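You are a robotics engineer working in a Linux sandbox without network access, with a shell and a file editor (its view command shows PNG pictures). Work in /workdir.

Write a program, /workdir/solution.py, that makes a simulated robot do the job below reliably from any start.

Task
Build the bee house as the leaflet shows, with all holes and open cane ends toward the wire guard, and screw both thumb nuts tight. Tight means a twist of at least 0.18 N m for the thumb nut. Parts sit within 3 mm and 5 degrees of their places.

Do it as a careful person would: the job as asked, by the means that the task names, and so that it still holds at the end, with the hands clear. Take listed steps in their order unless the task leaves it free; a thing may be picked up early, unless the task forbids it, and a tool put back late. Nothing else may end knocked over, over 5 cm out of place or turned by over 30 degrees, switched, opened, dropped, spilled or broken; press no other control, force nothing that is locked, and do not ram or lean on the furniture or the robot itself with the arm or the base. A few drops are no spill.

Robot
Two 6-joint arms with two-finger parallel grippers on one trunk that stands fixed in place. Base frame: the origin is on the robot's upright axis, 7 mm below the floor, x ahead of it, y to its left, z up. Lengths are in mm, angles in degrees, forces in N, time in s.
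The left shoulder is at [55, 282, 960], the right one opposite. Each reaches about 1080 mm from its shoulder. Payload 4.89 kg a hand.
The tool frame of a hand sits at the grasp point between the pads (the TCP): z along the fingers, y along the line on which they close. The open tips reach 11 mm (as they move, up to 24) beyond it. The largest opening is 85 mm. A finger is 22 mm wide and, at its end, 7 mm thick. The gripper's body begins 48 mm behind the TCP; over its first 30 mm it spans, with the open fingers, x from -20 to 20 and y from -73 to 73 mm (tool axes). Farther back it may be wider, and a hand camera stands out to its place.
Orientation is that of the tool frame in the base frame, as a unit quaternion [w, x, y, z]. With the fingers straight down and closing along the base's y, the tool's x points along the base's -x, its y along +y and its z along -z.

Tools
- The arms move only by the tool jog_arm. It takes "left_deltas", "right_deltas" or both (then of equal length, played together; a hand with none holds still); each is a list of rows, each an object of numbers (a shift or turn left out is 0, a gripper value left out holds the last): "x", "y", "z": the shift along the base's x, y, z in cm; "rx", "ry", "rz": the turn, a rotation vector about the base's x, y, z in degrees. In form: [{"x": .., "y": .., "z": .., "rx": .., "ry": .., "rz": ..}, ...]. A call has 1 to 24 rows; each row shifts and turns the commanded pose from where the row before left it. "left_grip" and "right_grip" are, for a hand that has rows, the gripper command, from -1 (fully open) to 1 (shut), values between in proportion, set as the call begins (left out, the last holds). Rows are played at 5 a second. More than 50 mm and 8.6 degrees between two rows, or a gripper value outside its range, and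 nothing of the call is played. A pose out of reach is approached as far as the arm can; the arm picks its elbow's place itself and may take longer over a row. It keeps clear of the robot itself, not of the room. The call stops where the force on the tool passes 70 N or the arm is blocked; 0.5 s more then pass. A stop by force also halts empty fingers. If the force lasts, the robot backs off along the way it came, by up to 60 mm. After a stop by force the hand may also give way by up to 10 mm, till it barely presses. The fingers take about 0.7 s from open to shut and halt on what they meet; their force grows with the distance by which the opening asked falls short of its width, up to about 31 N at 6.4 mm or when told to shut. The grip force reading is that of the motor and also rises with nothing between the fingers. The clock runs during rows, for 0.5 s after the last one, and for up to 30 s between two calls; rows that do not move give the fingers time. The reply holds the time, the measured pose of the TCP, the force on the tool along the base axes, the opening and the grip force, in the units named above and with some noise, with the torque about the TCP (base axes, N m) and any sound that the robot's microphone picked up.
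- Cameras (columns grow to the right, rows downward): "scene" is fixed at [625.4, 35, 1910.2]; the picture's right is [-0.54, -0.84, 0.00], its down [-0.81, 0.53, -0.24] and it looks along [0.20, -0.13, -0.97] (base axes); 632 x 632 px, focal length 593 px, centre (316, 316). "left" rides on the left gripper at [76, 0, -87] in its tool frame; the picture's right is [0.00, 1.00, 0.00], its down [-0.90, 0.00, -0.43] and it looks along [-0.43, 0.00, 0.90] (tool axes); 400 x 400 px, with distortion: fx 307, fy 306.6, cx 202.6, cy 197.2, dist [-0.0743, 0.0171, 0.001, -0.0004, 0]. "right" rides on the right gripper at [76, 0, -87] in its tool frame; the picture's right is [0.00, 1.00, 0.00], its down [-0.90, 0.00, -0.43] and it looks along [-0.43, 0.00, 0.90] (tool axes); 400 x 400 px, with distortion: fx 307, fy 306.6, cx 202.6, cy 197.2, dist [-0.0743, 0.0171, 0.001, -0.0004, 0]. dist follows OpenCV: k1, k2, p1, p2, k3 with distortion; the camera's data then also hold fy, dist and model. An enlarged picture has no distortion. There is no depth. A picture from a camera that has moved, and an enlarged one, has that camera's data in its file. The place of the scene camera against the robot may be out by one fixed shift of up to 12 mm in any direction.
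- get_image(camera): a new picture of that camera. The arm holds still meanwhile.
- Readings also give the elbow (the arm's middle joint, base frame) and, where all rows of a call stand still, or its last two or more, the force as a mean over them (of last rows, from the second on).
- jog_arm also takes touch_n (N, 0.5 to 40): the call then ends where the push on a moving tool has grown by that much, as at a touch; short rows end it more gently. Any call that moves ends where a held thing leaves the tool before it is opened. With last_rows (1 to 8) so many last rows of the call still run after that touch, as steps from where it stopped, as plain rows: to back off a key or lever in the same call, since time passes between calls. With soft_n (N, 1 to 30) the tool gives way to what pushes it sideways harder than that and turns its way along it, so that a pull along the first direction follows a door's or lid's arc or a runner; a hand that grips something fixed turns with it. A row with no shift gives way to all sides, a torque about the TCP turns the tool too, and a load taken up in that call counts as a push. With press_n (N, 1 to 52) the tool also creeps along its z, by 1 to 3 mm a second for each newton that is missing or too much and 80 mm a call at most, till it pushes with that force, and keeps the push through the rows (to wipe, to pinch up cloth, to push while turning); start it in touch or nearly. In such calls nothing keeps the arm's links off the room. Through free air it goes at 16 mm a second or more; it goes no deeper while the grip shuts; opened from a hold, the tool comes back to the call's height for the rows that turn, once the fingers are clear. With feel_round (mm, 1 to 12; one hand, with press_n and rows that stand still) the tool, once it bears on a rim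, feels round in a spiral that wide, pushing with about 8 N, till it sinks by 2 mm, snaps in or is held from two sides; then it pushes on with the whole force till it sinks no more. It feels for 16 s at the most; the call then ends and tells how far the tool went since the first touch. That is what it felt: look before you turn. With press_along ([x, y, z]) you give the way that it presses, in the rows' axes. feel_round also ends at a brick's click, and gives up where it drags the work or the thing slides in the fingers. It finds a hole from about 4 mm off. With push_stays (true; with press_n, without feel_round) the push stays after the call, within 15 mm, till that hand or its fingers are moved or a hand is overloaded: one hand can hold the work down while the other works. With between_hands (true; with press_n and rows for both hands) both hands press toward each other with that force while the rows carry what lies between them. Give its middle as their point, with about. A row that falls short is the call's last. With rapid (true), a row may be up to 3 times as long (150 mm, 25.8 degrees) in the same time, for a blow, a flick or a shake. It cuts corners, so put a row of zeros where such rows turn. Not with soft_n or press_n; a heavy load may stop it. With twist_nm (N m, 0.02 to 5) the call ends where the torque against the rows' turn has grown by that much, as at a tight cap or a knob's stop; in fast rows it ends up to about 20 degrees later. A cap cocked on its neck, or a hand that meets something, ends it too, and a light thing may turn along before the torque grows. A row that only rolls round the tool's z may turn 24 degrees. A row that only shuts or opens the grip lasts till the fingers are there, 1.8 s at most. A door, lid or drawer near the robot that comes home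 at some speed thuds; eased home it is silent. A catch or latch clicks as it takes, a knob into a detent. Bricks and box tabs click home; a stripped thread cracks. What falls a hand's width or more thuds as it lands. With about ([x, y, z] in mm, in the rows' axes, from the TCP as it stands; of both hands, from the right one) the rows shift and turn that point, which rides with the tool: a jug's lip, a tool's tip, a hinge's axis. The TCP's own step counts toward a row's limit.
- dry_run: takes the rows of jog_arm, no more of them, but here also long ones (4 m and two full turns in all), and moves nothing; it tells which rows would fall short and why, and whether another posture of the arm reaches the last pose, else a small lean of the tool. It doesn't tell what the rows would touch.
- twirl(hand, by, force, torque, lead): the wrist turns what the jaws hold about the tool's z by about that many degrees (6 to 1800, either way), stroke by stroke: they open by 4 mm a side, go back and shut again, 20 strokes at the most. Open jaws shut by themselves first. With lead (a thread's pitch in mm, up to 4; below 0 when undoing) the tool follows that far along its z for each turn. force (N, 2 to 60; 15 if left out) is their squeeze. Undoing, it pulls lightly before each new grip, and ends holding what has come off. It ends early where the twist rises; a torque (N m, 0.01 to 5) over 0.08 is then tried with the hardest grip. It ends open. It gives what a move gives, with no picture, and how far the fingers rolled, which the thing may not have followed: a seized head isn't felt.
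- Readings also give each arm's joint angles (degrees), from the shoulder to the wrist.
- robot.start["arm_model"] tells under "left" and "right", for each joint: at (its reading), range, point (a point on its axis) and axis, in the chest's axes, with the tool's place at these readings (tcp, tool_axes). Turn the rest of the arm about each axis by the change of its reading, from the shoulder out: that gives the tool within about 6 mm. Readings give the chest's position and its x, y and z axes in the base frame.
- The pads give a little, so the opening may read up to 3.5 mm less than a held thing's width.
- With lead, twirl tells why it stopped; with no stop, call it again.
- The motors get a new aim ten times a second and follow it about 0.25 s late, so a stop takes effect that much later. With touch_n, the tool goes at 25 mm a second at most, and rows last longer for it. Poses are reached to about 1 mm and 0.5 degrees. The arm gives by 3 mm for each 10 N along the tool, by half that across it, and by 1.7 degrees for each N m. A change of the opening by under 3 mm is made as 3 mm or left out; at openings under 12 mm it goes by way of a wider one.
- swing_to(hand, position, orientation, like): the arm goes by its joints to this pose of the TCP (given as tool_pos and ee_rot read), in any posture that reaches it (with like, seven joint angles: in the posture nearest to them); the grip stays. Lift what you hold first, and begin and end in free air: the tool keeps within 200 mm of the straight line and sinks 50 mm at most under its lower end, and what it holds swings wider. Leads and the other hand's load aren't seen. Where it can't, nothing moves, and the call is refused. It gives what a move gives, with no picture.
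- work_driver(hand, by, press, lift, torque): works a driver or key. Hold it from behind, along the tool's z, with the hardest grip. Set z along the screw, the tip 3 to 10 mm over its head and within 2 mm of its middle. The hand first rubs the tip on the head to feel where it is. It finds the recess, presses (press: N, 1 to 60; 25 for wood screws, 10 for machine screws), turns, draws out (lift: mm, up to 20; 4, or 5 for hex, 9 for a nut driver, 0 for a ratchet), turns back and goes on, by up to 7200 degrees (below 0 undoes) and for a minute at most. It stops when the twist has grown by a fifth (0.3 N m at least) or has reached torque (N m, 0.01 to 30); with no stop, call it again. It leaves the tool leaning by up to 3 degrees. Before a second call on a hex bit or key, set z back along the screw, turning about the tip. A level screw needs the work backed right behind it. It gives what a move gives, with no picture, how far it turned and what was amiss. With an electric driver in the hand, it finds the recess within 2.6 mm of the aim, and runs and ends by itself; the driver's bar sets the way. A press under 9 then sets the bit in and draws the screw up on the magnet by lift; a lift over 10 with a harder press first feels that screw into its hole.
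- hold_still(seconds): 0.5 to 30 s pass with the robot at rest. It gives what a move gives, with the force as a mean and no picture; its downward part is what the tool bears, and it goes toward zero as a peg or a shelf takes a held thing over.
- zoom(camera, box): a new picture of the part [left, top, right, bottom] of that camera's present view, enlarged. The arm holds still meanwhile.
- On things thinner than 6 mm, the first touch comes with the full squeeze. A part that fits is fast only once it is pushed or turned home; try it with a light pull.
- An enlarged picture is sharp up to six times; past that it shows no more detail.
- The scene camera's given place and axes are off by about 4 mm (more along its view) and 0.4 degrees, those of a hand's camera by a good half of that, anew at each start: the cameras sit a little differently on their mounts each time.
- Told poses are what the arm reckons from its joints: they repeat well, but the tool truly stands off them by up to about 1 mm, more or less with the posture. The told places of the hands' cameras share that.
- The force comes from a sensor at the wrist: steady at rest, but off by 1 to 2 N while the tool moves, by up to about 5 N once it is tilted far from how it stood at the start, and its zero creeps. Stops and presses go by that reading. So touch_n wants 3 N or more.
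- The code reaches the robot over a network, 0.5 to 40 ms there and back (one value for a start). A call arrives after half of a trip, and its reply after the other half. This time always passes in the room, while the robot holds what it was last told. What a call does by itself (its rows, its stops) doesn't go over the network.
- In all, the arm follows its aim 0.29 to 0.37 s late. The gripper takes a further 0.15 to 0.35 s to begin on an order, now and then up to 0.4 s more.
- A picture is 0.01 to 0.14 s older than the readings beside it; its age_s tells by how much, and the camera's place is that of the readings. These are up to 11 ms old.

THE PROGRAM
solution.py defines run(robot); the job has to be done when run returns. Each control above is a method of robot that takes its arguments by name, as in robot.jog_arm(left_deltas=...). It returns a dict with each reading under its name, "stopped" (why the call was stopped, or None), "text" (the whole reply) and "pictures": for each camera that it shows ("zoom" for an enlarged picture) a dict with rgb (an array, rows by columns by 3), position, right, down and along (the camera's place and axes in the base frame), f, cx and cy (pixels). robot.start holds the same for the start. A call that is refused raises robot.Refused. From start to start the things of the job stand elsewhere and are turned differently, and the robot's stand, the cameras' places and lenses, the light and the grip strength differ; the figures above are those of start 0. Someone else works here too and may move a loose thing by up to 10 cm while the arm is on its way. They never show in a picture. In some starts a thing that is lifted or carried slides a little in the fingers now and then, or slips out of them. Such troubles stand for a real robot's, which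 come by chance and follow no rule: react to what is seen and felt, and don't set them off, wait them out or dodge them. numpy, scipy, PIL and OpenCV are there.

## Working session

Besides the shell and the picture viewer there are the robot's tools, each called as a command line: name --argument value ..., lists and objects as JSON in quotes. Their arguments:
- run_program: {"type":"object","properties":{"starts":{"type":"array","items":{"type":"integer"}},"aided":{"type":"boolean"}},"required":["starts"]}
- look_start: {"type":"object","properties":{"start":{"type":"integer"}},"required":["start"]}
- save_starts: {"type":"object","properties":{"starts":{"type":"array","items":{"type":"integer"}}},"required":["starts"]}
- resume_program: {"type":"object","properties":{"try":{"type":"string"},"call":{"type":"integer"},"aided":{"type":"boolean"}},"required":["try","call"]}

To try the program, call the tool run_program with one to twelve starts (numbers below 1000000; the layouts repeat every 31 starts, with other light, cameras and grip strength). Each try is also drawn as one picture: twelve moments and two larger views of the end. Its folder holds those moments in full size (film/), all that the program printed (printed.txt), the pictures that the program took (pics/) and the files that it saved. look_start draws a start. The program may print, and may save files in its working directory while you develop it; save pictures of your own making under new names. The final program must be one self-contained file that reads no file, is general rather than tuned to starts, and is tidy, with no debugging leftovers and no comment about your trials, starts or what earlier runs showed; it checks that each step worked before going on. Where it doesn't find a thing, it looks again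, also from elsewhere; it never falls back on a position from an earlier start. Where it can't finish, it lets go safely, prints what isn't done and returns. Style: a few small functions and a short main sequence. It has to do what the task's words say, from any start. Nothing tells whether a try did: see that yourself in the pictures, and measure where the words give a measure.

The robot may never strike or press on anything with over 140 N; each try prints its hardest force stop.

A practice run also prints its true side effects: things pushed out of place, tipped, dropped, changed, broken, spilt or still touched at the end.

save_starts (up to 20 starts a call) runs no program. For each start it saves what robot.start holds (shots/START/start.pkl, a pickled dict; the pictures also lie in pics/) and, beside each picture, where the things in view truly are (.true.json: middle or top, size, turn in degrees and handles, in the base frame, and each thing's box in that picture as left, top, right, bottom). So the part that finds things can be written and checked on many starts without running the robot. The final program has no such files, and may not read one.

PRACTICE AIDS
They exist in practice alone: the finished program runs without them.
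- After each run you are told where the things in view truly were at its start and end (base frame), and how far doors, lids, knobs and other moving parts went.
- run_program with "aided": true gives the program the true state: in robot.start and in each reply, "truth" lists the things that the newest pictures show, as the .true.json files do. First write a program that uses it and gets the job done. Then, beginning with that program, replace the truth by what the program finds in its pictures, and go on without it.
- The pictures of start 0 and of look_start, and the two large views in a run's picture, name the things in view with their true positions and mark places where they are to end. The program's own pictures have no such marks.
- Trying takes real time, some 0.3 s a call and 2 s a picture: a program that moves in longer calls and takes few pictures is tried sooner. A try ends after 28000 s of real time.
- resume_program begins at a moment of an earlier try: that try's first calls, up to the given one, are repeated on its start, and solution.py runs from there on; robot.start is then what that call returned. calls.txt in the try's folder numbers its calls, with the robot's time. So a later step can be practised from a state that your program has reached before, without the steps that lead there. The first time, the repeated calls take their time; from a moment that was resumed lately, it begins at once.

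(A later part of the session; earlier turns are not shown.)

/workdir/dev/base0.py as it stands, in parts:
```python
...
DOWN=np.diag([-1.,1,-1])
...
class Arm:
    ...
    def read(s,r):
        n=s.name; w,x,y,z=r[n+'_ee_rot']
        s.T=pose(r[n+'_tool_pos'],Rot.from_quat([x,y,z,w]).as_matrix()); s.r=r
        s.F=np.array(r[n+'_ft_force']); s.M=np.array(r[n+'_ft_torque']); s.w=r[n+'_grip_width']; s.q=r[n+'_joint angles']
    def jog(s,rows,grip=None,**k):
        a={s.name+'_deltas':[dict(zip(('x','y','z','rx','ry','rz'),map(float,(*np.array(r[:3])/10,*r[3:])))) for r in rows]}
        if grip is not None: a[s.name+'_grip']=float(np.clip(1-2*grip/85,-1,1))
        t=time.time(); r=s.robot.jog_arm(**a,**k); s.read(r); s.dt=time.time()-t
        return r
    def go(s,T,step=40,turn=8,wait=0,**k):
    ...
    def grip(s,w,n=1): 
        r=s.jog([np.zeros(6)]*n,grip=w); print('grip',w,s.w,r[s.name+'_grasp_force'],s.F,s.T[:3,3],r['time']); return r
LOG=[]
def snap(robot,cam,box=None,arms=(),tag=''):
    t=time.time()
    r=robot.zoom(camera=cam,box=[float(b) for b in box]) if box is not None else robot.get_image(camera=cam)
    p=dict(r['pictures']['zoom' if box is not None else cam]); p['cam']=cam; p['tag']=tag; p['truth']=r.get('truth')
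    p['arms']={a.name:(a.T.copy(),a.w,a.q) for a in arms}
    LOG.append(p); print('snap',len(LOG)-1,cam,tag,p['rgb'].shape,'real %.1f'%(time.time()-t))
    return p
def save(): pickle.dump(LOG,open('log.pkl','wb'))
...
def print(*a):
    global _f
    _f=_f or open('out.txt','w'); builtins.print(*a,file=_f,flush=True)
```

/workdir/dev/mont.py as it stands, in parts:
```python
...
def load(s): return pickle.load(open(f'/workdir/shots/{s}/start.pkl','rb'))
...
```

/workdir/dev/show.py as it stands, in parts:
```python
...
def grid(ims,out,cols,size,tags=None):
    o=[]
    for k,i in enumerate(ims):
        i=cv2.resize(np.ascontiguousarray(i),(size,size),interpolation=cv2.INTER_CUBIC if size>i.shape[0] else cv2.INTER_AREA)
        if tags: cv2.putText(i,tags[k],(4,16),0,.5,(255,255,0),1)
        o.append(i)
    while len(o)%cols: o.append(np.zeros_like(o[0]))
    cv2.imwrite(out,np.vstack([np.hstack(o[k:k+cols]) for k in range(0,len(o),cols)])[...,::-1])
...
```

View /workdir/tmp/a.png

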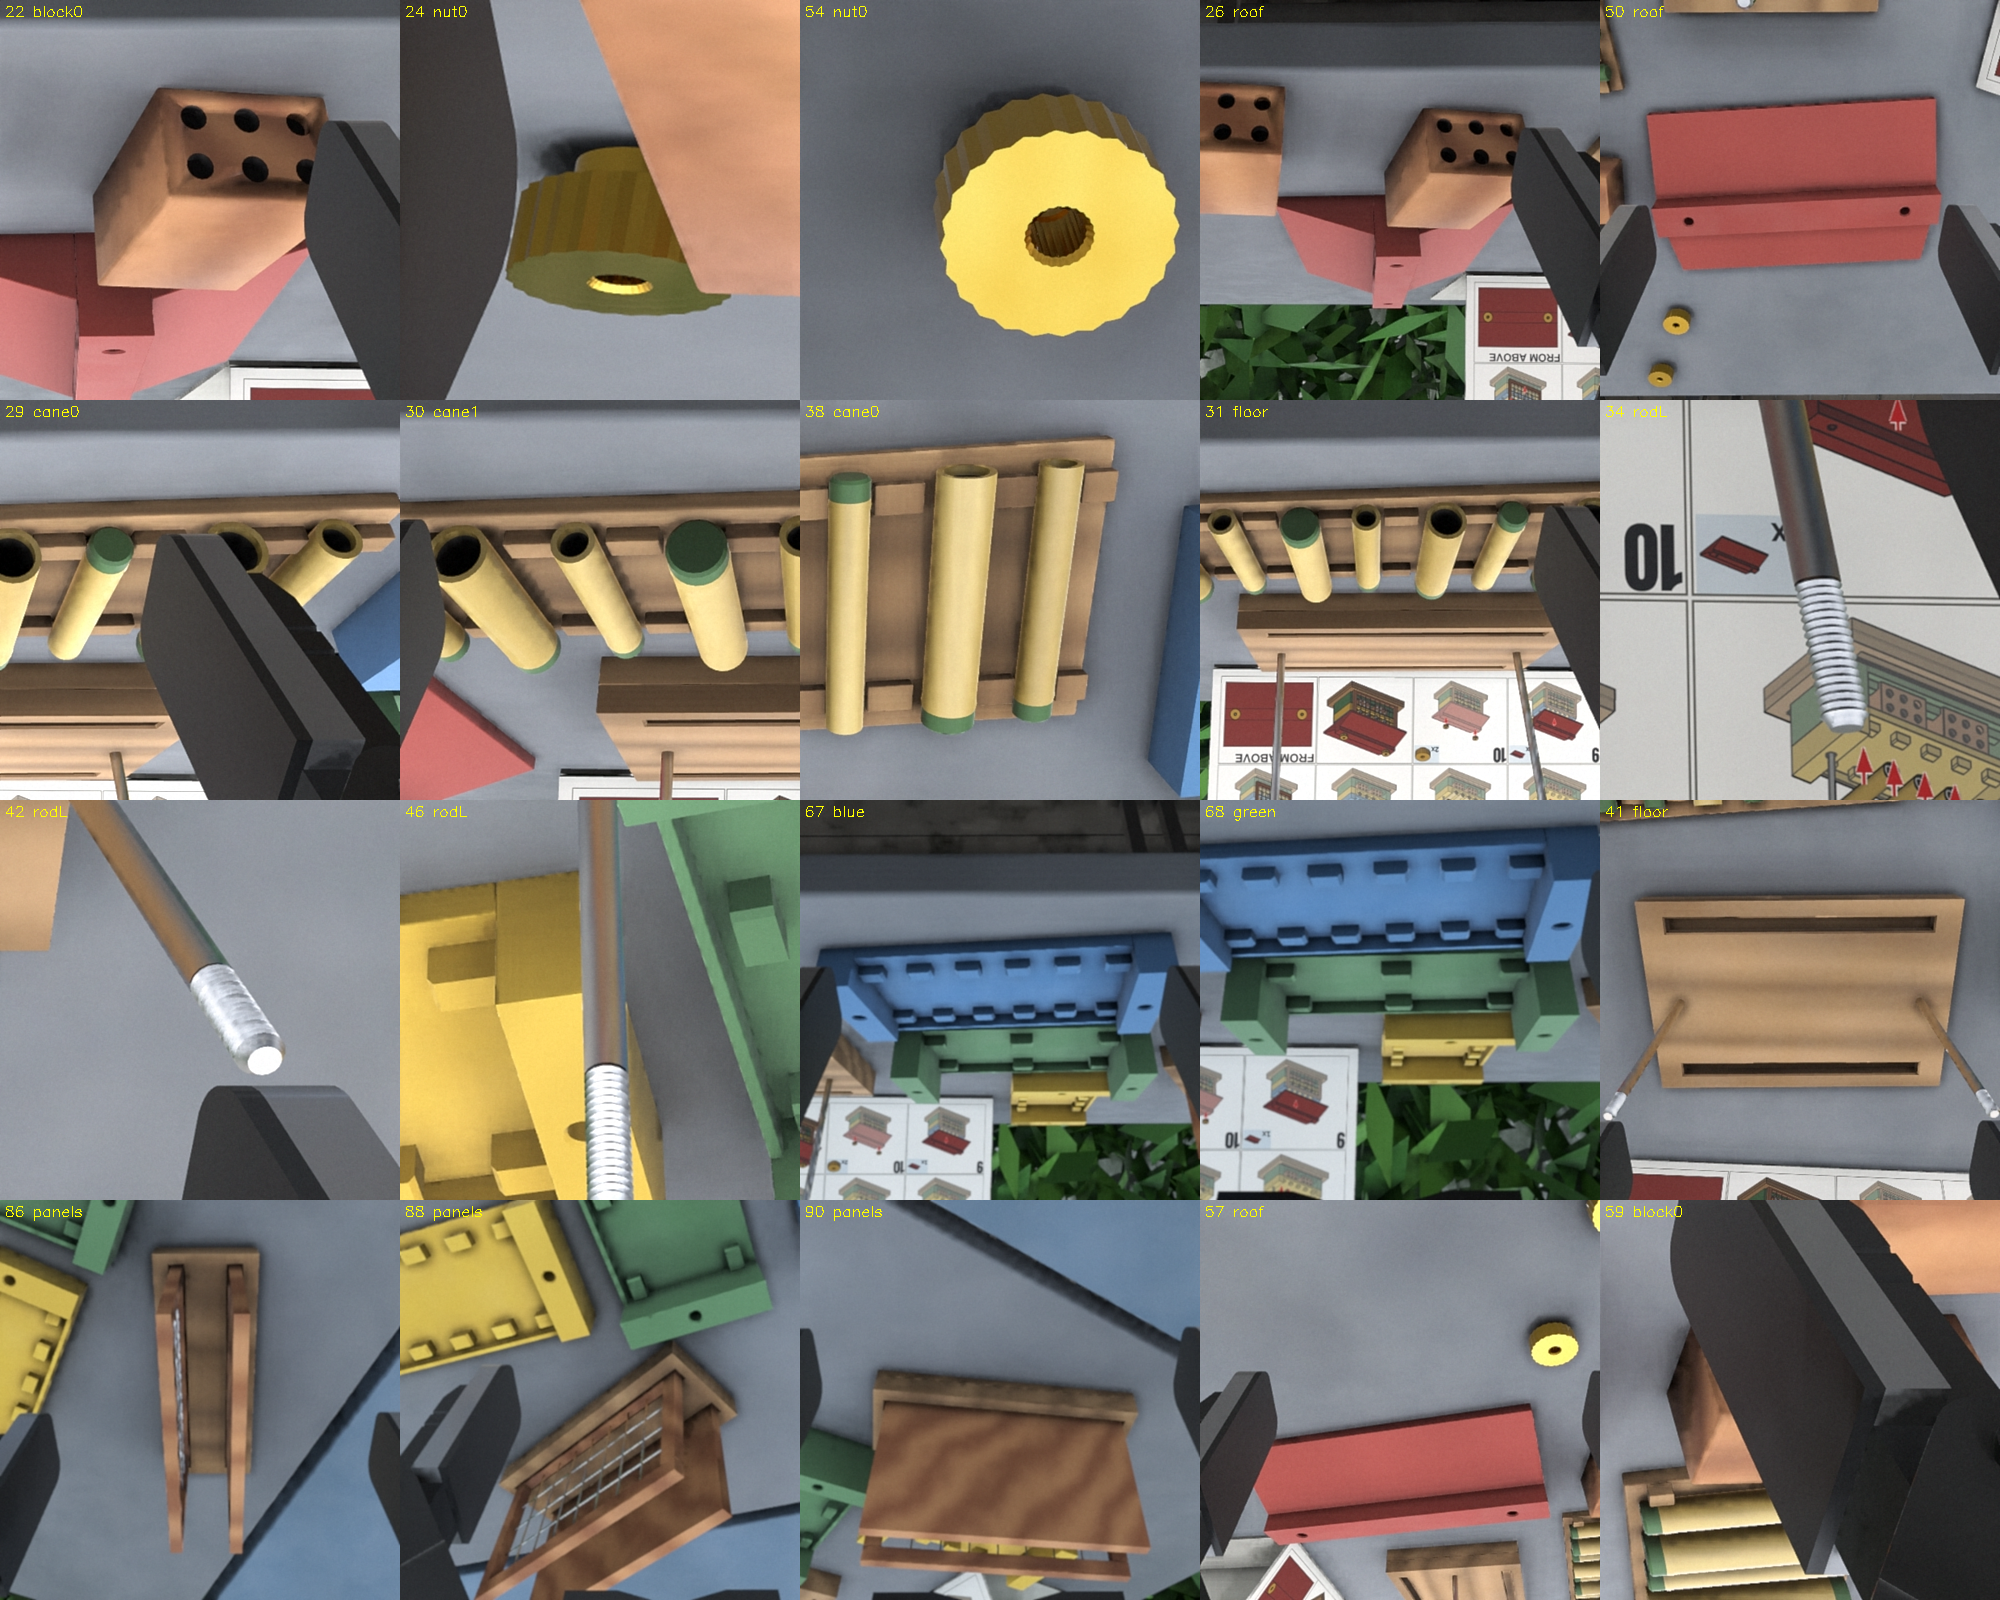

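```bash
cd /workdir; cat > dev/dims.py <<'E'
import pickle,numpy as np,cv2,sys
from scipy.spatial.transform import Rotation as Rot
from scipy.spatial import ConvexHull
sys.path.insert(0,'dev'); from show import grid
np.set_printoptions(suppress=True,precision=2,linewidth=160)
def rot(v): return Rot.from_rotvec(v,degrees=True).as_matrix()
def pose(p=(0,0,0),R=np.eye(3)):
    T=np.eye(4);T[:3,:3]=R;T[:3,3]=p;return T
tw=lambda x:pose(x[:3],rot(x[3:])); inv=np.linalg.inv
ap=lambda T,P:P@T[:3,:3].T+T[:3,3]
def prism(poly,axis,a,b):
    return np.array([np.insert(np.array(p,float),axis,t) for t in (a,b) for p in poly])
def box(x0,x1,y0,y1,z0,z1): return prism([(x0,y0),(x1,y0),(x1,y1),(x0,y1)],2,z0,z1)
def ring(c,r,axis=2,n=32):
    a=np.arange(n)*2*np.pi/n; return np.insert(np.c_[np.cos(a),np.sin(a)]*r/np.cos(np.pi/n),axis,0,1)+c
def rect(x0,x1,y0,y1,z): return box(x0,x1,y0,y1,z,z)[:4]
def tray(h,n):
    def f(d):
        S=[box(-102,102,-50,50,0,d['base']),box(d['wall'],102,-50,50,0,h+d['dh']),box(-102,-d['wall'],-50,50,0,h+d['dh']),box(-90,90,d['lipy'],50,0,d['lipz'])]
        xs=(np.arange(n)-(n-1)/2)*d['pitch']; g=d['gap']/2
        lo=np.r_[-d['end'],xs+g]; hi=np.r_[xs-g,d['end']]
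        for a,b in zip(lo,hi):
            S+=[box(a,b,d['py0'],d['py1'],0,d['pz']),box(a,b,-d['qy1'],-d['qy0'],0,d['pz'])]
        return S,[ring([s*d['hx'],d['hy'],h+d['dh']],d['hr']) for s in(-1,1)],[]
    return f
def floor(d):
    Ls=[rect(-d['sx%d'%k],d['sx%d'%k],s*d['si%d'%k],s*d['so%d'%k],d['h']) for k,s in enumerate((-1,1))]
    return [box(-115,115,-75,75,0,d['h'])],Ls,[([s*d['rx%d'%k],d['ry%d'%k],d['h']],[s*d['rx%d'%k],d['ry%d'%k],d['tz']],d['rr']) for k,s in enumerate((-1,1))]+[([s*d['rx%d'%k],d['ry%d'%k],d['top']-.01],[s*d['rx%d'%k],d['ry%d'%k],d['top']],d['tr']) for k,s in enumerate((-1,1))]
def block(d): return [box(-26,26,-45,45,0,34)],[ring([i*d['hx'],-45,17+j*d['hz']],d['r'],1,12) for i in(-1,0,1) for j in(-1,1)],[]
def roof(d):
    return [prism([(-d['w0'],0),(d['w'],0),(d['w'],d['e']),(d['r'],d['s']),(-d['r'],d['s']),(-d['w0'],d['e'])],0,-d['l'],d['l']),box(-d['l'],d['l'],-d['r'],d['r'],0,d['h'])],[ring([s*d['hx'],0,d['h']],d['hr']) for s in(-1,1)],[]
def nut(d): return [],[ring([0,0,d['h']],d['hr'])],[([0,0,d['c']],[0,0,d['h']],d['r']),([0,0,0],[0,0,d['c']],d['cr'])]
def rack(d):
    S=[box(-d['l'],d['l'],-d['w'],d['w'],0,d['h'])]; xs=(np.arange(9)-4)*d['pitch']; rs=np.array([d['r0'],d['r1']]*5)[:9]
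    lo=np.r_[-d['l'],xs+rs+d['c']]; hi=np.r_[xs-rs-d['c'],d['l']]
    for a,b in zip(lo,hi): S+=[box(a,b,s*d['py0'],s*d['py1'],0,d['pz']) for s in(-1,1)]
    return S,[],[([x,-45,d['h']+r+d['dz']],[x,45,d['h']+r+d['dz']],r) for x,r in zip(xs,rs)]
def stand(d):
    return [box(-d['l'],d['l'],-d['w'],d['w'],0,d['h'])]+[box(-95,95,s*d['y%d'%k]-d['t%d'%k],s*d['y%d'%k]+d['t%d'%k],6,d['top%d'%k]) for k,s in enumerate((-1,1))],[],[]
TD=lambda p,g:dict(base=8,wall=80,dh=0,lipy=47,lipz=16,pitch=p,gap=g,end=79,py0=30,py1=40,qy0=30,qy1=40,pz=16,hx=91,hy=0,hr=4)
OB=dict(floor=(floor,dict(h=22,sx0=98,sx1=98,si0=51,si1=51,so0=65,so1=65,rx0=91,rx1=91,ry0=0,ry1=0,tz=158,rr=3,top=177,tr=2),[912,-150,90]),
 green=(tray(44,2),TD(70,54),[867,122,-86]),yellow=(tray(30,4),TD(35,20),[1042,167,1]),blue=(tray(25,5),TD(28,15),[735,101,-84]),
 block0=(block,dict(hx=16,hz=8,r=4),[727,-415,-97]),block1=(block,dict(hx=16,hz=8,r=4),[700,-532,-97]),
 roof=(roof,dict(w=82,w0=82,e=5,r=15,s=25,l=120,h=42,hx=91,hr=4),[932,-422,3]),
 nut0=(nut,dict(h=16,hr=3.5,c=5,r=13,cr=7),[802,-594,0]),nut1=(nut,dict(h=16,hr=3.5,c=5,r=13,cr=7),[770,-685,0]),
 rack=(rack,dict(l=148,w=50,h=6,pitch=33,r0=6.5,r1=9,c=1,py0=30,py1=40,pz=12,dz=0),[731,-183,-86.5]),
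 panels=(stand,dict(l=108,w=42,h=20,y0=23,y1=23,t0=4.5,t1=4.5,top0=116,top1=116),[963,334,27]))
L=pickle.load(open('runs/006_start0/log.pkl','rb'))
X={};SG={}
for n,(f,d,p) in OB.items():
    for k,v in d.items(): X[n,k]=float(v);SG[n,k]=3
    for k,v in zip('XYA',p): X[n,k]=float(v);SG[n,k]=.4 if n[:3] not in('roo','nut','pan') else 10
X['t','z']=747.;SG['t','z']=.5; X['t','pix']=.5;SG['t','pix']=1
for p in L:
    R=Rot.from_matrix(np.c_[p['right'],p['down'],p['along']]).as_matrix(); p['T']=pose(p['position'],R)
    if p['tag']=='all': g='g%d'%len([k for k in X if k[0][0]=='g' and k[1]==0])
    p['g']=g; p['im']=cv2.GaussianBlur(p['rgb'].astype('f4'),(0,0),.7)
    for i in range(6):
        X[p['cam'],i]=0.;SG[p['cam'],i]=(10 if i<3 else .5) if p['cam']=='scene' else (3 if i<3 else .3)
        X[g,i]=0.;SG[g,i]=.4 if i<3 else .04
    X[p['cam'],'f']=0.;SG[p['cam'],'f']=.5
X0=dict(X)
import os
if os.path.exists('tmp/dims.pkl'): X.update(pickle.load(open('tmp/dims.pkl','rb')))
for a in sys.argv[2:]:
    n,k,v=a.split(','); X[n,k]=X0[n,k]=float(v)
cam=lambda p,X:p['T']@tw([X[p['cam'],i]+X[p['g'],i] for i in range(6)])
obj=lambda n,X:pose([X[n,'X'],X[n,'Y'],X['t','z']],rot([0,0,X[n,'A']]))
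geo=lambda n,X:OB[n][0]({k:X[n,k] for k in OB[n][1]})
def segs(G,eye):
    S,Ls,Cs=G;A=[];B=[];K=[]
    def add(a,b,k): A.append(a);B.append(b);K.extend([k]*len(a))
    for v in S:
        m=len(v)//2; add(v[:m],np.roll(v[:m],1,0),0);add(v[m:],np.roll(v[m:],1,0),0);add(v[:m],v[m:],0)
    for v in Ls: add(v,np.roll(v,1,0),1)
    for a,b,r in Cs:
        a,b=np.array(a,float),np.array(b,float);ax=np.argmax(abs(b-a))
        for c in(a,b): v=ring(c,r,ax);add(v,np.roll(v,1,0),1)
        s=np.cross(b-a,eye-a);s*=r/np.linalg.norm(s);add(np.array([a+s,a-s]),np.array([b+s,b-s]),1)
    return np.vstack(A),np.vstack(B),np.array(K)
def planes(G):
    S=list(G[0])+[np.vstack([ring(np.array(c,float),r*.97,np.argmax(abs(np.subtract(b,a))),16) for c in(a,b)]) for a,b,r in G[2]]
    return [np.unique(ConvexHull(v).equations.round(5),axis=0) for v in S]
def hidden(PL,P,eye,m):
    h=np.zeros(len(P),bool)
    for E in PL:
        a=P@E[:,:3].T+E[:,3]+m;b=eye@E[:,:3].T+E[:,3]+m;t=a/(a-b+1e-12)
        h|=(np.where(a>0,np.where(b>0,9,t),0).max(1)<np.where((b>0)&(a<=0),t,1).min(1))
    return h
def pj(p,X,M,P):
    Q=ap(M,P);return Q[:,:2]/Q[:,2:]*p['f']*(1+X[p['cam'],'f']/100)+[p['cx']-X['t','pix'],p['cy']-X['t','pix']]
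FING=planes(([box(-14,14,s*41,s*62,-50,13) for s in(-1,1)]+[box(-22,22,s*25,s*75,-90,-25) for s in(-1,1)],[],[]))
def match(win):
    G={n:geo(n,X) for n in OB};PL={n:planes(G[n]) for n in OB};out=[]
    for vi,p in enumerate(L):
        C=cam(p,X)
        for n in OB:
            T=obj(n,X);M=inv(C)@T;eye=inv(M)[:3,3]
            if M[2,3]<40 or (p['cam']!='scene' and M[2,3]>480) or vi==0: continue
            mm=M[2,3]/p['f'];A,B,K=segs(G[n],eye)
            cnt=np.maximum(1,(np.linalg.norm(B-A,axis=1)/max(2,8*mm)).astype(int));I=np.repeat(np.arange(len(A)),cnt);t=np.concatenate([(np.arange(c)+.5)/c for c in cnt])[:,None]
            P=A[I]+(B-A)[I]*t;u=pj(p,X,M,P);ok=(u>8).all(1)&(u<len(p['im'])-9).all(1)&(ap(M,P)[:,2]>30)
            I,t,P=I[ok],t[ok],P[ok]
            if len(I)<8: continue
            D=(B-A)[I];D/=np.linalg.norm(D,axis=1)[:,None]
            e1=np.cross(D,[.31,.57,.76]);e1/=np.linalg.norm(e1,axis=1)[:,None];e2=np.cross(D,e1);a=np.arange(24)*np.pi/12
            Q=P[:,None]+.2*(e1[:,None]*np.cos(a)[:,None]+e2[:,None]*np.sin(a)[:,None])
            ins=np.any([(Q@E[:,:3].T+E[:,3]).max(-1)<0 for E in PL[n]],0).sum(1)
            ok=(K[I]==1)|(ins<11)
            for m in OB:
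                W=inv(obj(m,X))@T; ok&=~hidden(PL[m],ap(W,P),ap(W,eye),.1 if m==n else -1)
            if p['cam']!='scene':
                W=inv(p['arms'][p['cam']][0])@T; ok&=~hidden(FING,ap(W,P),ap(W,eye),0)
            I,t,P,D=I[ok],t[ok],P[ok],D[ok]
            if len(I)<8: continue
            u=pj(p,X,M,P);d=pj(p,X,M,P+D*.1)-u;d/=np.linalg.norm(d,axis=1)[:,None];nr=d[:,::-1]*[1,-1]
            w=max(1.5,win/mm);s=np.arange(-2*w-1,2*w+1.1,.5)
            pr=sum(cv2.remap(p['im'],(u[:,None]+nr[:,None]*s[:,None]+d[:,None]*k).astype('f4'),None,cv2.INTER_CUBIC,borderMode=cv2.BORDER_REPLICATE) for k in(-1.5,0,1.5))/3
            g=np.linalg.norm(pr[:,2:]-pr[:,:-2],axis=2);s=s[1:-1]
            pk=(g[:,1:-1]>=g[:,2:])&(g[:,1:-1]>g[:,:-2])&(g[:,1:-1]>5)
            sc=pk*g[:,1:-1]*np.exp(-.5*(s[1:-1]/w)**2);j=sc.argmax(1)+1;r=np.arange(len(j))
            off=s[j]+.25*(g[r,j-1]-g[r,j+1])/(g[r,j-1]-2*g[r,j]+g[r,j+1]-1e-9);ok=sc.max(1)>0
            out.append((vi,n,eye,I[ok],t[ok],(u+nr*off[:,None])[ok],nr[ok],w,np.where(P[ok,2]<.1,.4,1)))
    return out
def res(l,X,G):
    vi,n,eye,I,t,m,nr,w,_=l;p=L[vi];A,B,_=G
    return ((pj(p,X,inv(cam(p,X))@obj(n,X),A[I]+(B-A)[I]*t)-m)*nr).sum(1)
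keys=list(X);ix={k:i for i,k in enumerate(keys)}
for win in eval(sys.argv[1]):
    links=match(win);G0={n:geo(n,X) for n in OB};G1={k:geo(k[0],{**X,k:X[k]+.01}) for k in keys if k[0] in OB and k[1] in OB[k[0]][1]};lin=[]
    for l in links:
        p=L[l[0]];g=segs(G0[l[1]],l[2]);r=res(l,X,g);ks=[k for k in keys if k[0] in(l[1],p['cam'],p['g'],'t')]
        J=np.array([(res(l,{**X,k:X[k]+.01},segs(G1[k],l[2]) if k in G1 else g)-r)/.01 for k in ks]).T;lin.append((r,J,[ix[k] for k in ks],l[-2],l[-1]))
    dx=np.zeros(len(keys));sg=np.array([SG[k] for k in keys])
    for it in range(12):
        H=np.diag(1/sg**2);b=np.array([X[k]-X0[k] for k in keys])/sg**2
        for r,J,i,w,k in lin:
            W=k/(1+((r+J@dx[i])/(w*(.8 if it<4 else .35)))**2)**2/w**2; H[np.ix_(i,i)]+=J.T@(J*W[:,None]);b[i]+=J.T@(W*r)
        dx=-np.linalg.solve(H,b)
    for k in keys:X[k]+=dx[ix[k]]
    print(win,np.median(abs(np.concatenate([r+J@dx[i] for r,J,i,w,_ in lin]))))
pickle.dump(X,open('tmp/dims.pkl','wb'))
for n in dict.fromkeys(k[0] for k in keys): print(n,' '.join((f'{k[1]}=' if type(k[1])==str else '')+'%.2f'%X[k] for k in keys if k[0]==n))
ims=[];V=[41,50,26,54,24,38,71,74,77,86,88,10]
for v in V:
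    k=800/len(L[v]['rgb']);im=cv2.resize(L[v]['rgb'],(800,800),interpolation=cv2.INTER_CUBIC)
    for l in links:
        if l[0]==v:
            r=res(l,X,segs(geo(l[1],X),l[2]))
            for q,e in zip(l[5]+l[6]*r[:,None],r): cv2.circle(im,tuple((((q+.5)*k-.5)*16).astype(int)),28,(0,255,0) if abs(e)<.7 else (255,0,255),-1,cv2.LINE_AA,4)
    ims.append(im)
grid(ims,'tmp/a.png',4,500)
E
rm -f tmp/dims.pkl; time python3 dev/dims.py "[6,5,4,3,2,1.5,1,.6]"
```

```text
6 0.6883391330413309
5 0.4527921134474284
4 0.3885894850302491
3 0.3394599336196155
2 0.30250921925405205
1.5 0.2821073056230422
1 0.2646033912005453
0.6 0.2502792242902765
floor h=23.76 sx0=95.86 sx1=95.61 si0=52.67 si1=53.17 so0=62.78 so1=63.32 rx0=91.03 rx1=91.10 ry0=-0.01 ry1=-0.02 tz=159.91 rr=2.98 top=177.59 tr=2.02 X=912.42 Y=-149.89 A=90.39
green base=7.59 wall=80.17 dh=-0.31 lipy=46.51 lipz=16.59 pitch=71.97 gap=53.27 end=79.95 py0=30.89 py1=41.31 qy0=30.93 qy1=41.15 pz=16.66 hx=90.99 hy=-0.18 hr=3.92 X=866.98 Y=122.15 A=-86.34
yellow base=7.77 wall=80.13 dh=-0.52 lipy=46.54 lipz=17.17 pitch=35.05 gap=19.03 end=79.24 py0=31.18 py1=41.41 qy0=30.83 qy1=40.98 pz=15.19 hx=91.24 hy=-0.04 hr=3.73 X=1041.95 Y=166.86 A=0.82
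blue base=7.54 wall=80.14 dh=-0.30 lipy=46.38 lipz=16.80 pitch=28.98 gap=14.20 end=78.61 py0=30.88 py1=41.34 qy0=30.98 qy1=41.17 pz=14.26 hx=91.03 hy=-0.08 hr=3.96 X=734.77 Y=101.05 A=-84.17
block0 hx=16.01 hz=7.52 r=3.72 X=727.06 Y=-414.66 A=-97.18
block1 hx=15.99 hz=7.52 r=3.72 X=700.08 Y=-531.90 A=-96.50
roof w=84.89 w0=85.00 e=6.92 r=14.92 s=28.03 l=119.93 h=41.85 hx=91.07 hr=3.87 X=931.27 Y=-427.55 A=3.53
nut0 h=15.15 hr=4.00 c=5.18 r=13.84 cr=7.79 X=802.75 Y=-590.36 A=-0.57
nut1 h=15.07 hr=4.05 c=5.20 r=13.87 cr=7.00 X=772.37 Y=-680.90 A=-1.34
rack l=151.08 w=49.99 h=5.54 pitch=33.03 r0=6.60 r1=9.16 c=-0.18 py0=31.08 py1=40.97 pz=10.79 dz=0.24 X=731.15 Y=-183.06 A=-86.45
panels l=105.03 w=40.01 h=19.58 y0=22.10 y1=21.91 t0=4.43 t1=4.59 top0=116.17 top1=116.37 X=963.46 Y=334.85 A=26.85
t z=747.61 pix=0.46
scene -4.73 2.69 0.15 -0.07 0.10 -0.22 f=-0.10
g0 -0.01 0.00 0.00 -0.00 0.00 -0.00
right 0.19 -0.20 4.14 -0.07 0.01 0.13 f=0.04
g1 0.10 -0.01 -0.26 -0.00 -0.00 0.00
g2 -0.11 -0.02 -0.31 0.02 -0.03 -0.01
g3 -0.43 -0.22 -0.05 0.02 -0.03 -0.00
g4 -0.01 -0.24 0.09 0.01 0.01 -0.01
g5 -0.03 0.00 0.22 -0.01 -0.01 -0.01
g6 0.17 0.10 0.03 0.01 -0.00 0.01
g7 0.05 -0.10 0.03 -0.00 0.05 0.00
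g8 0.04 0.46 0.30 -0.02 -0.01 -0.01
g9 -0.16 0.18 0.24 -0.01 -0.01 -0.01
g10 -0.10 0.16 0.10 -0.00 -0.00 0.00
g11 0.12 -0.01 -0.13 0.00 0.01 0.02
g12 0.36 -0.31 -0.18 -0.01 0.03 0.01
left -0.70 0.91 -0.77 0.08 0.10 0.20 f=-0.05
g13 -0.07 -0.16 0.13 0.01 0.01 -0.00
g14 -0.00 0.06 -0.09 -0.00 -0.00 -0.00
g15 -0.19 -0.13 -0.10 0.01 -0.01 0.00
g16 0.09 0.13 0.00 -0.00 0.01 -0.00
g17 0.20 -0.08 -0.12 0.01 0.01 0.00
g18 -0.05 -0.18 -0.01 0.01 -0.01 0.01
g19 0.21 0.11 0.16 -0.01 0.01 0.00
g20 -0.11 0.22 0.09 -0.02 -0.01 -0.01
g21 -0.01 -0.25 0.08 0.02 -0.00 -0.00
g22 -0.07 0.30 -0.15 -0.03 -0.01 0.00
real	0m57.033s
user	0m58.416s
sys	0m0.446s
```

View /workdir/tmp/a.png

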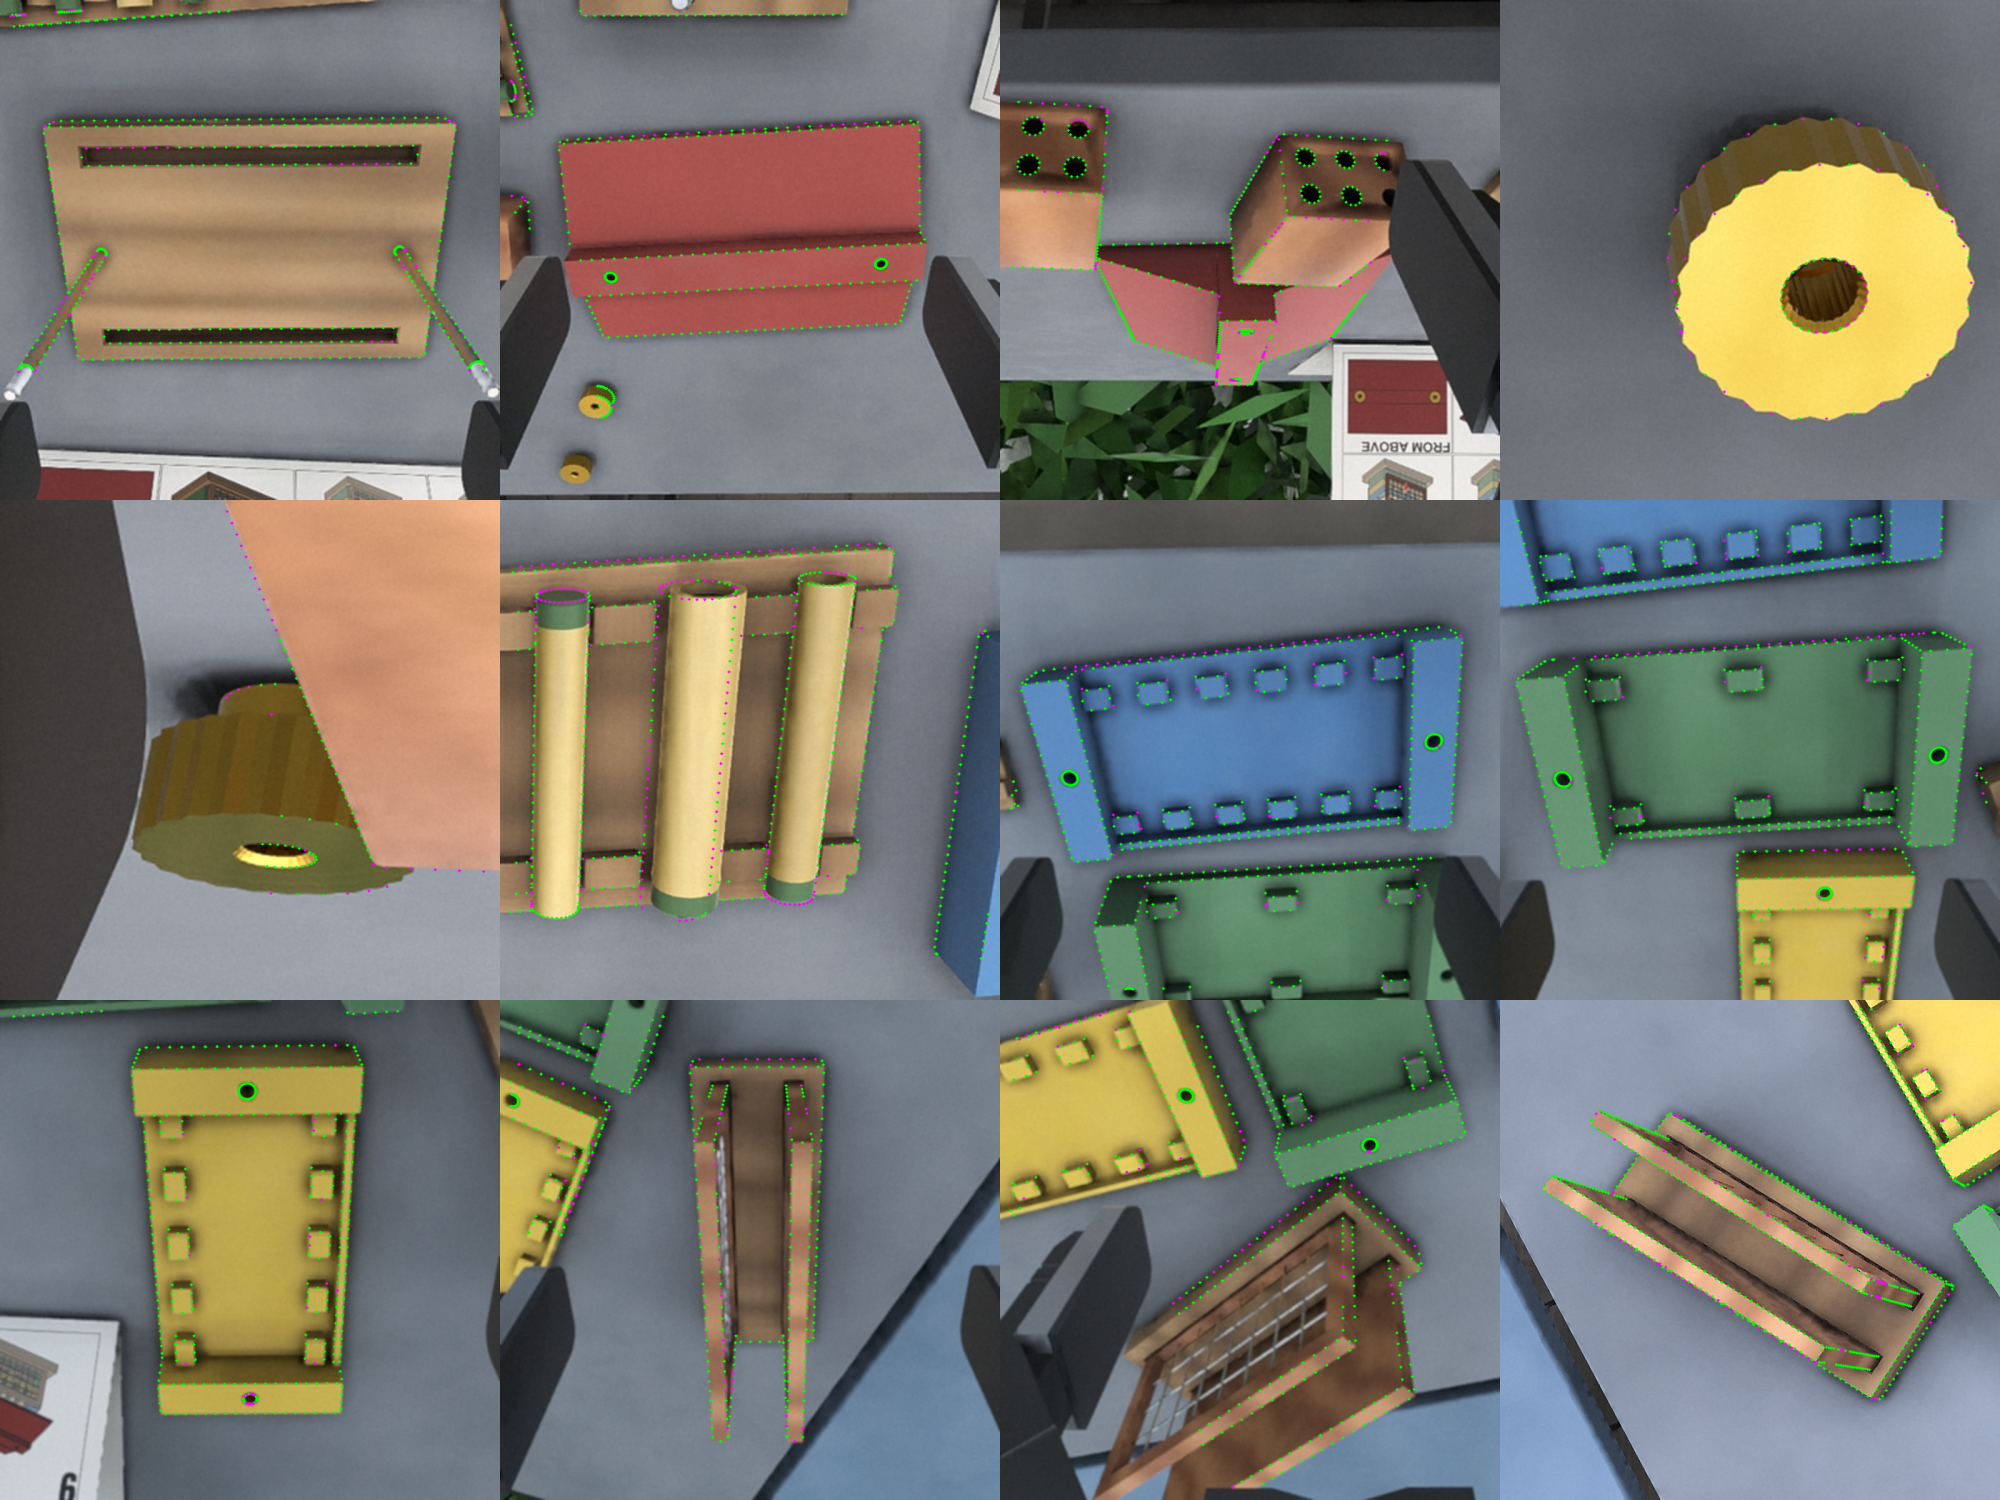

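```bash
cd /workdir; cat dev/base0.py - > solution.py <<'E'
Z=lambda a:rot([0,0,a]); Y=lambda a:rot([0,-a,0])
TZ=747.3
def obj(x,y,a): return pose([x,y,TZ],Z(a))
def up(T,h): return pose([0,0,h])@T
def run(robot):
    L,R=Arm(robot,'left'),Arm(robot,'right'); A=(L,R)
    for T in (pose([800,-150,960],DOWN),pose([760,-450,860],Z(40)@Y(20)@DOWN)):
        R.go(T)
        for i in range(3):
            R.read(robot.hold_still(seconds=.5)); print('hold',(R.T[:3,3]-T[:3,3]).round(2),R.F)
        for i in range(4): R.go(T)
        for i in range(3): R.go(T,wait=3)
        for i in range(5):
            p=R.T[:3,3]; R.jog([[0,0,-2,0,0,0]]); print('step',(R.T[:3,3]-p).round(2))
        for i in range(5):
            p=R.T[:3,3]; R.jog([[0,.3,0,0,0,0]]); print('step',(R.T[:3,3]-p).round(2))
    # weights
    def weigh(a,G,w,name,h=30,other=None):
        a.go(up(G,110),grip=w); a.go(up(G,15)); a.go(G,step=8,wait=2); F0=a.F
        snap(robot,a.name,[0,0,400,400],A,name+' open')
        a.grip(0); a.go(up(a.T,h),step=10,wait=3); print('WEIGHT',name,a.F-F0)
        snap(robot,a.name,[0,0,400,400],A,name+' held'); t=LOG[-1]['truth']; print([x for x in t if np.hypot(*(x['centre'][:2]-G[:2,3]))<110 and 'cane' not in x['name']])
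        if other: other()
        a.go(up(G,8)); a.go(up(G,-3),step=2,touch_n=6); a.grip(w); a.go(up(G,130))
    weigh(R,obj(727.06,-414.66,-97.18)@pose([0,0,28],Z(90)@DOWN),70,'block')
    weigh(R,obj(931.27,-427.55,3.53)@pose([0,0,52],DOWN),50,'roof')
    weigh(L,obj(866.98,122.15,-86.34)@pose([-91,-24,42],Z(90)@Y(30)@DOWN),40,'green')
    weigh(L,obj(734.77,101.05,-84.17)@pose([-91,-12,35],Z(90)@Y(25)@DOWN),40,'blue')
    L.go(pose([480,450,950],DOWN)); L.go(pose([350,450,900],DOWN))
    G=obj(912.42,-149.89,-89.61)@pose([0,-69.2,39],Z(180)@DOWN)
    R.go(up(G,180),grip=15); R.go(up(G,14)); R.go(up(G,14)); R.go(G,step=3,touch_n=5)
    snap(robot,'right',[0,0,400,400],A,'rim')
    R.grip(0)
    for d in ([-10,0,0,0,0,0],[-10,0,0,0,0,0],[0,-20,0,0,0,0],[0,-20,0,0,0,0],[0,-20,0,0,0,0],[0,0,0,0,0,6]):
        R.jog([np.array(d)/5]*5); print(d,R.F,R.M,R.w,[x for x in snap(robot,'scene',None,A,'slide')['truth'] if 'floor' in x['name']])
    R.grip(15); R.go(up(R.T,180)); R.go(pose([350,-450,900],DOWN))
    snap(robot,'scene',None,A,'end')
    save()
E
```

```text
(no output)
```

run_program --starts '[0]' --aided true

```text
start 0: the program ran to its end; ended at 132 s after 110 calls; force stops 0; side effects: none; picture: runs/007_start0/film.png
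truly, at the start (base frame, mm): bee house floor middle [912.0, -150.0, 836.0], turned 90.0 degrees; nest tray middle [867.0, 122.0, 769.0], turned -86.0 degrees; drilled block middle [727.0, -415.0, 764.0], turned -97.0 degrees; drilled block middle [700.0, -532.0, 764.0], turned -97.0 degrees; nest tray middle [1042.0, 167.0, 762.0], turned 1.0 degrees; thick bamboo cane middle [725.0, -81.0, 762.0], turned -86.0 degrees; thick bamboo cane middle [729.0, -147.0, 762.0], turned -86.0 degrees; thick bamboo cane middle [733.0, -213.0, 762.0], turned 94.0 degrees; thick bamboo cane middle [737.0, -282.0, 762.0], turned -86.0 degrees; nest tray middle [735.0, 101.0, 760.0], turned -84.0 degrees; thin bamboo cane middle [723.0, -51.0, 760.0], turned -86.0 degrees; thin bamboo cane middle [727.0, -117.0, 760.0], turned 94.0 degrees; thin bamboo cane middle [731.0, -183.0, 760.0], turned -86.0 degrees; thin bamboo cane middle [735.0, -249.0, 760.0], turned -86.0 degrees; thin bamboo cane middle [739.0, -315.0, 760.0], turned -86.0 degrees; back panel middle [953.0, 354.0, 809.0], turned 27.0 degrees
truly, at the end (base frame, mm): bee house floor middle [892.0, -203.0, 836.0], turned 95.0 degrees; nest tray middle [868.0, 123.0, 769.0], turned -86.0 degrees; drilled block middle [728.0, -415.0, 764.0], turned -97.0 degrees; drilled block middle [700.0, -532.0, 764.0], turned -97.0 degrees; nest tray middle [1042.0, 167.0, 762.0], turned 1.0 degrees; thick bamboo cane middle [725.0, -81.0, 762.0], turned -86.0 degrees; thick bamboo cane middle [729.0, -147.0, 762.0], turned -86.0 degrees; thick bamboo cane middle [733.0, -213.0, 762.0], turned 94.0 degrees; thick bamboo cane middle [737.0, -282.0, 762.0], turned -86.0 degrees; nest tray middle [734.0, 101.0, 760.0], turned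 -85.0 degrees; thin bamboo cane middle [723.0, -51.0, 760.0], turned -86.0 degrees; thin bamboo cane middle [727.0, -117.0, 760.0], turned 94.0 degrees; thin bamboo cane middle [731.0, -183.0, 760.0], turned -86.0 degrees; thin bamboo cane middle [735.0, -249.0, 760.0], turned -86.0 degrees; thin bamboo cane middle [739.0, -315.0, 760.0], turned -86.0 degrees; back panel middle [953.0, 354.0, 809.0], turned 27.0 degrees
```

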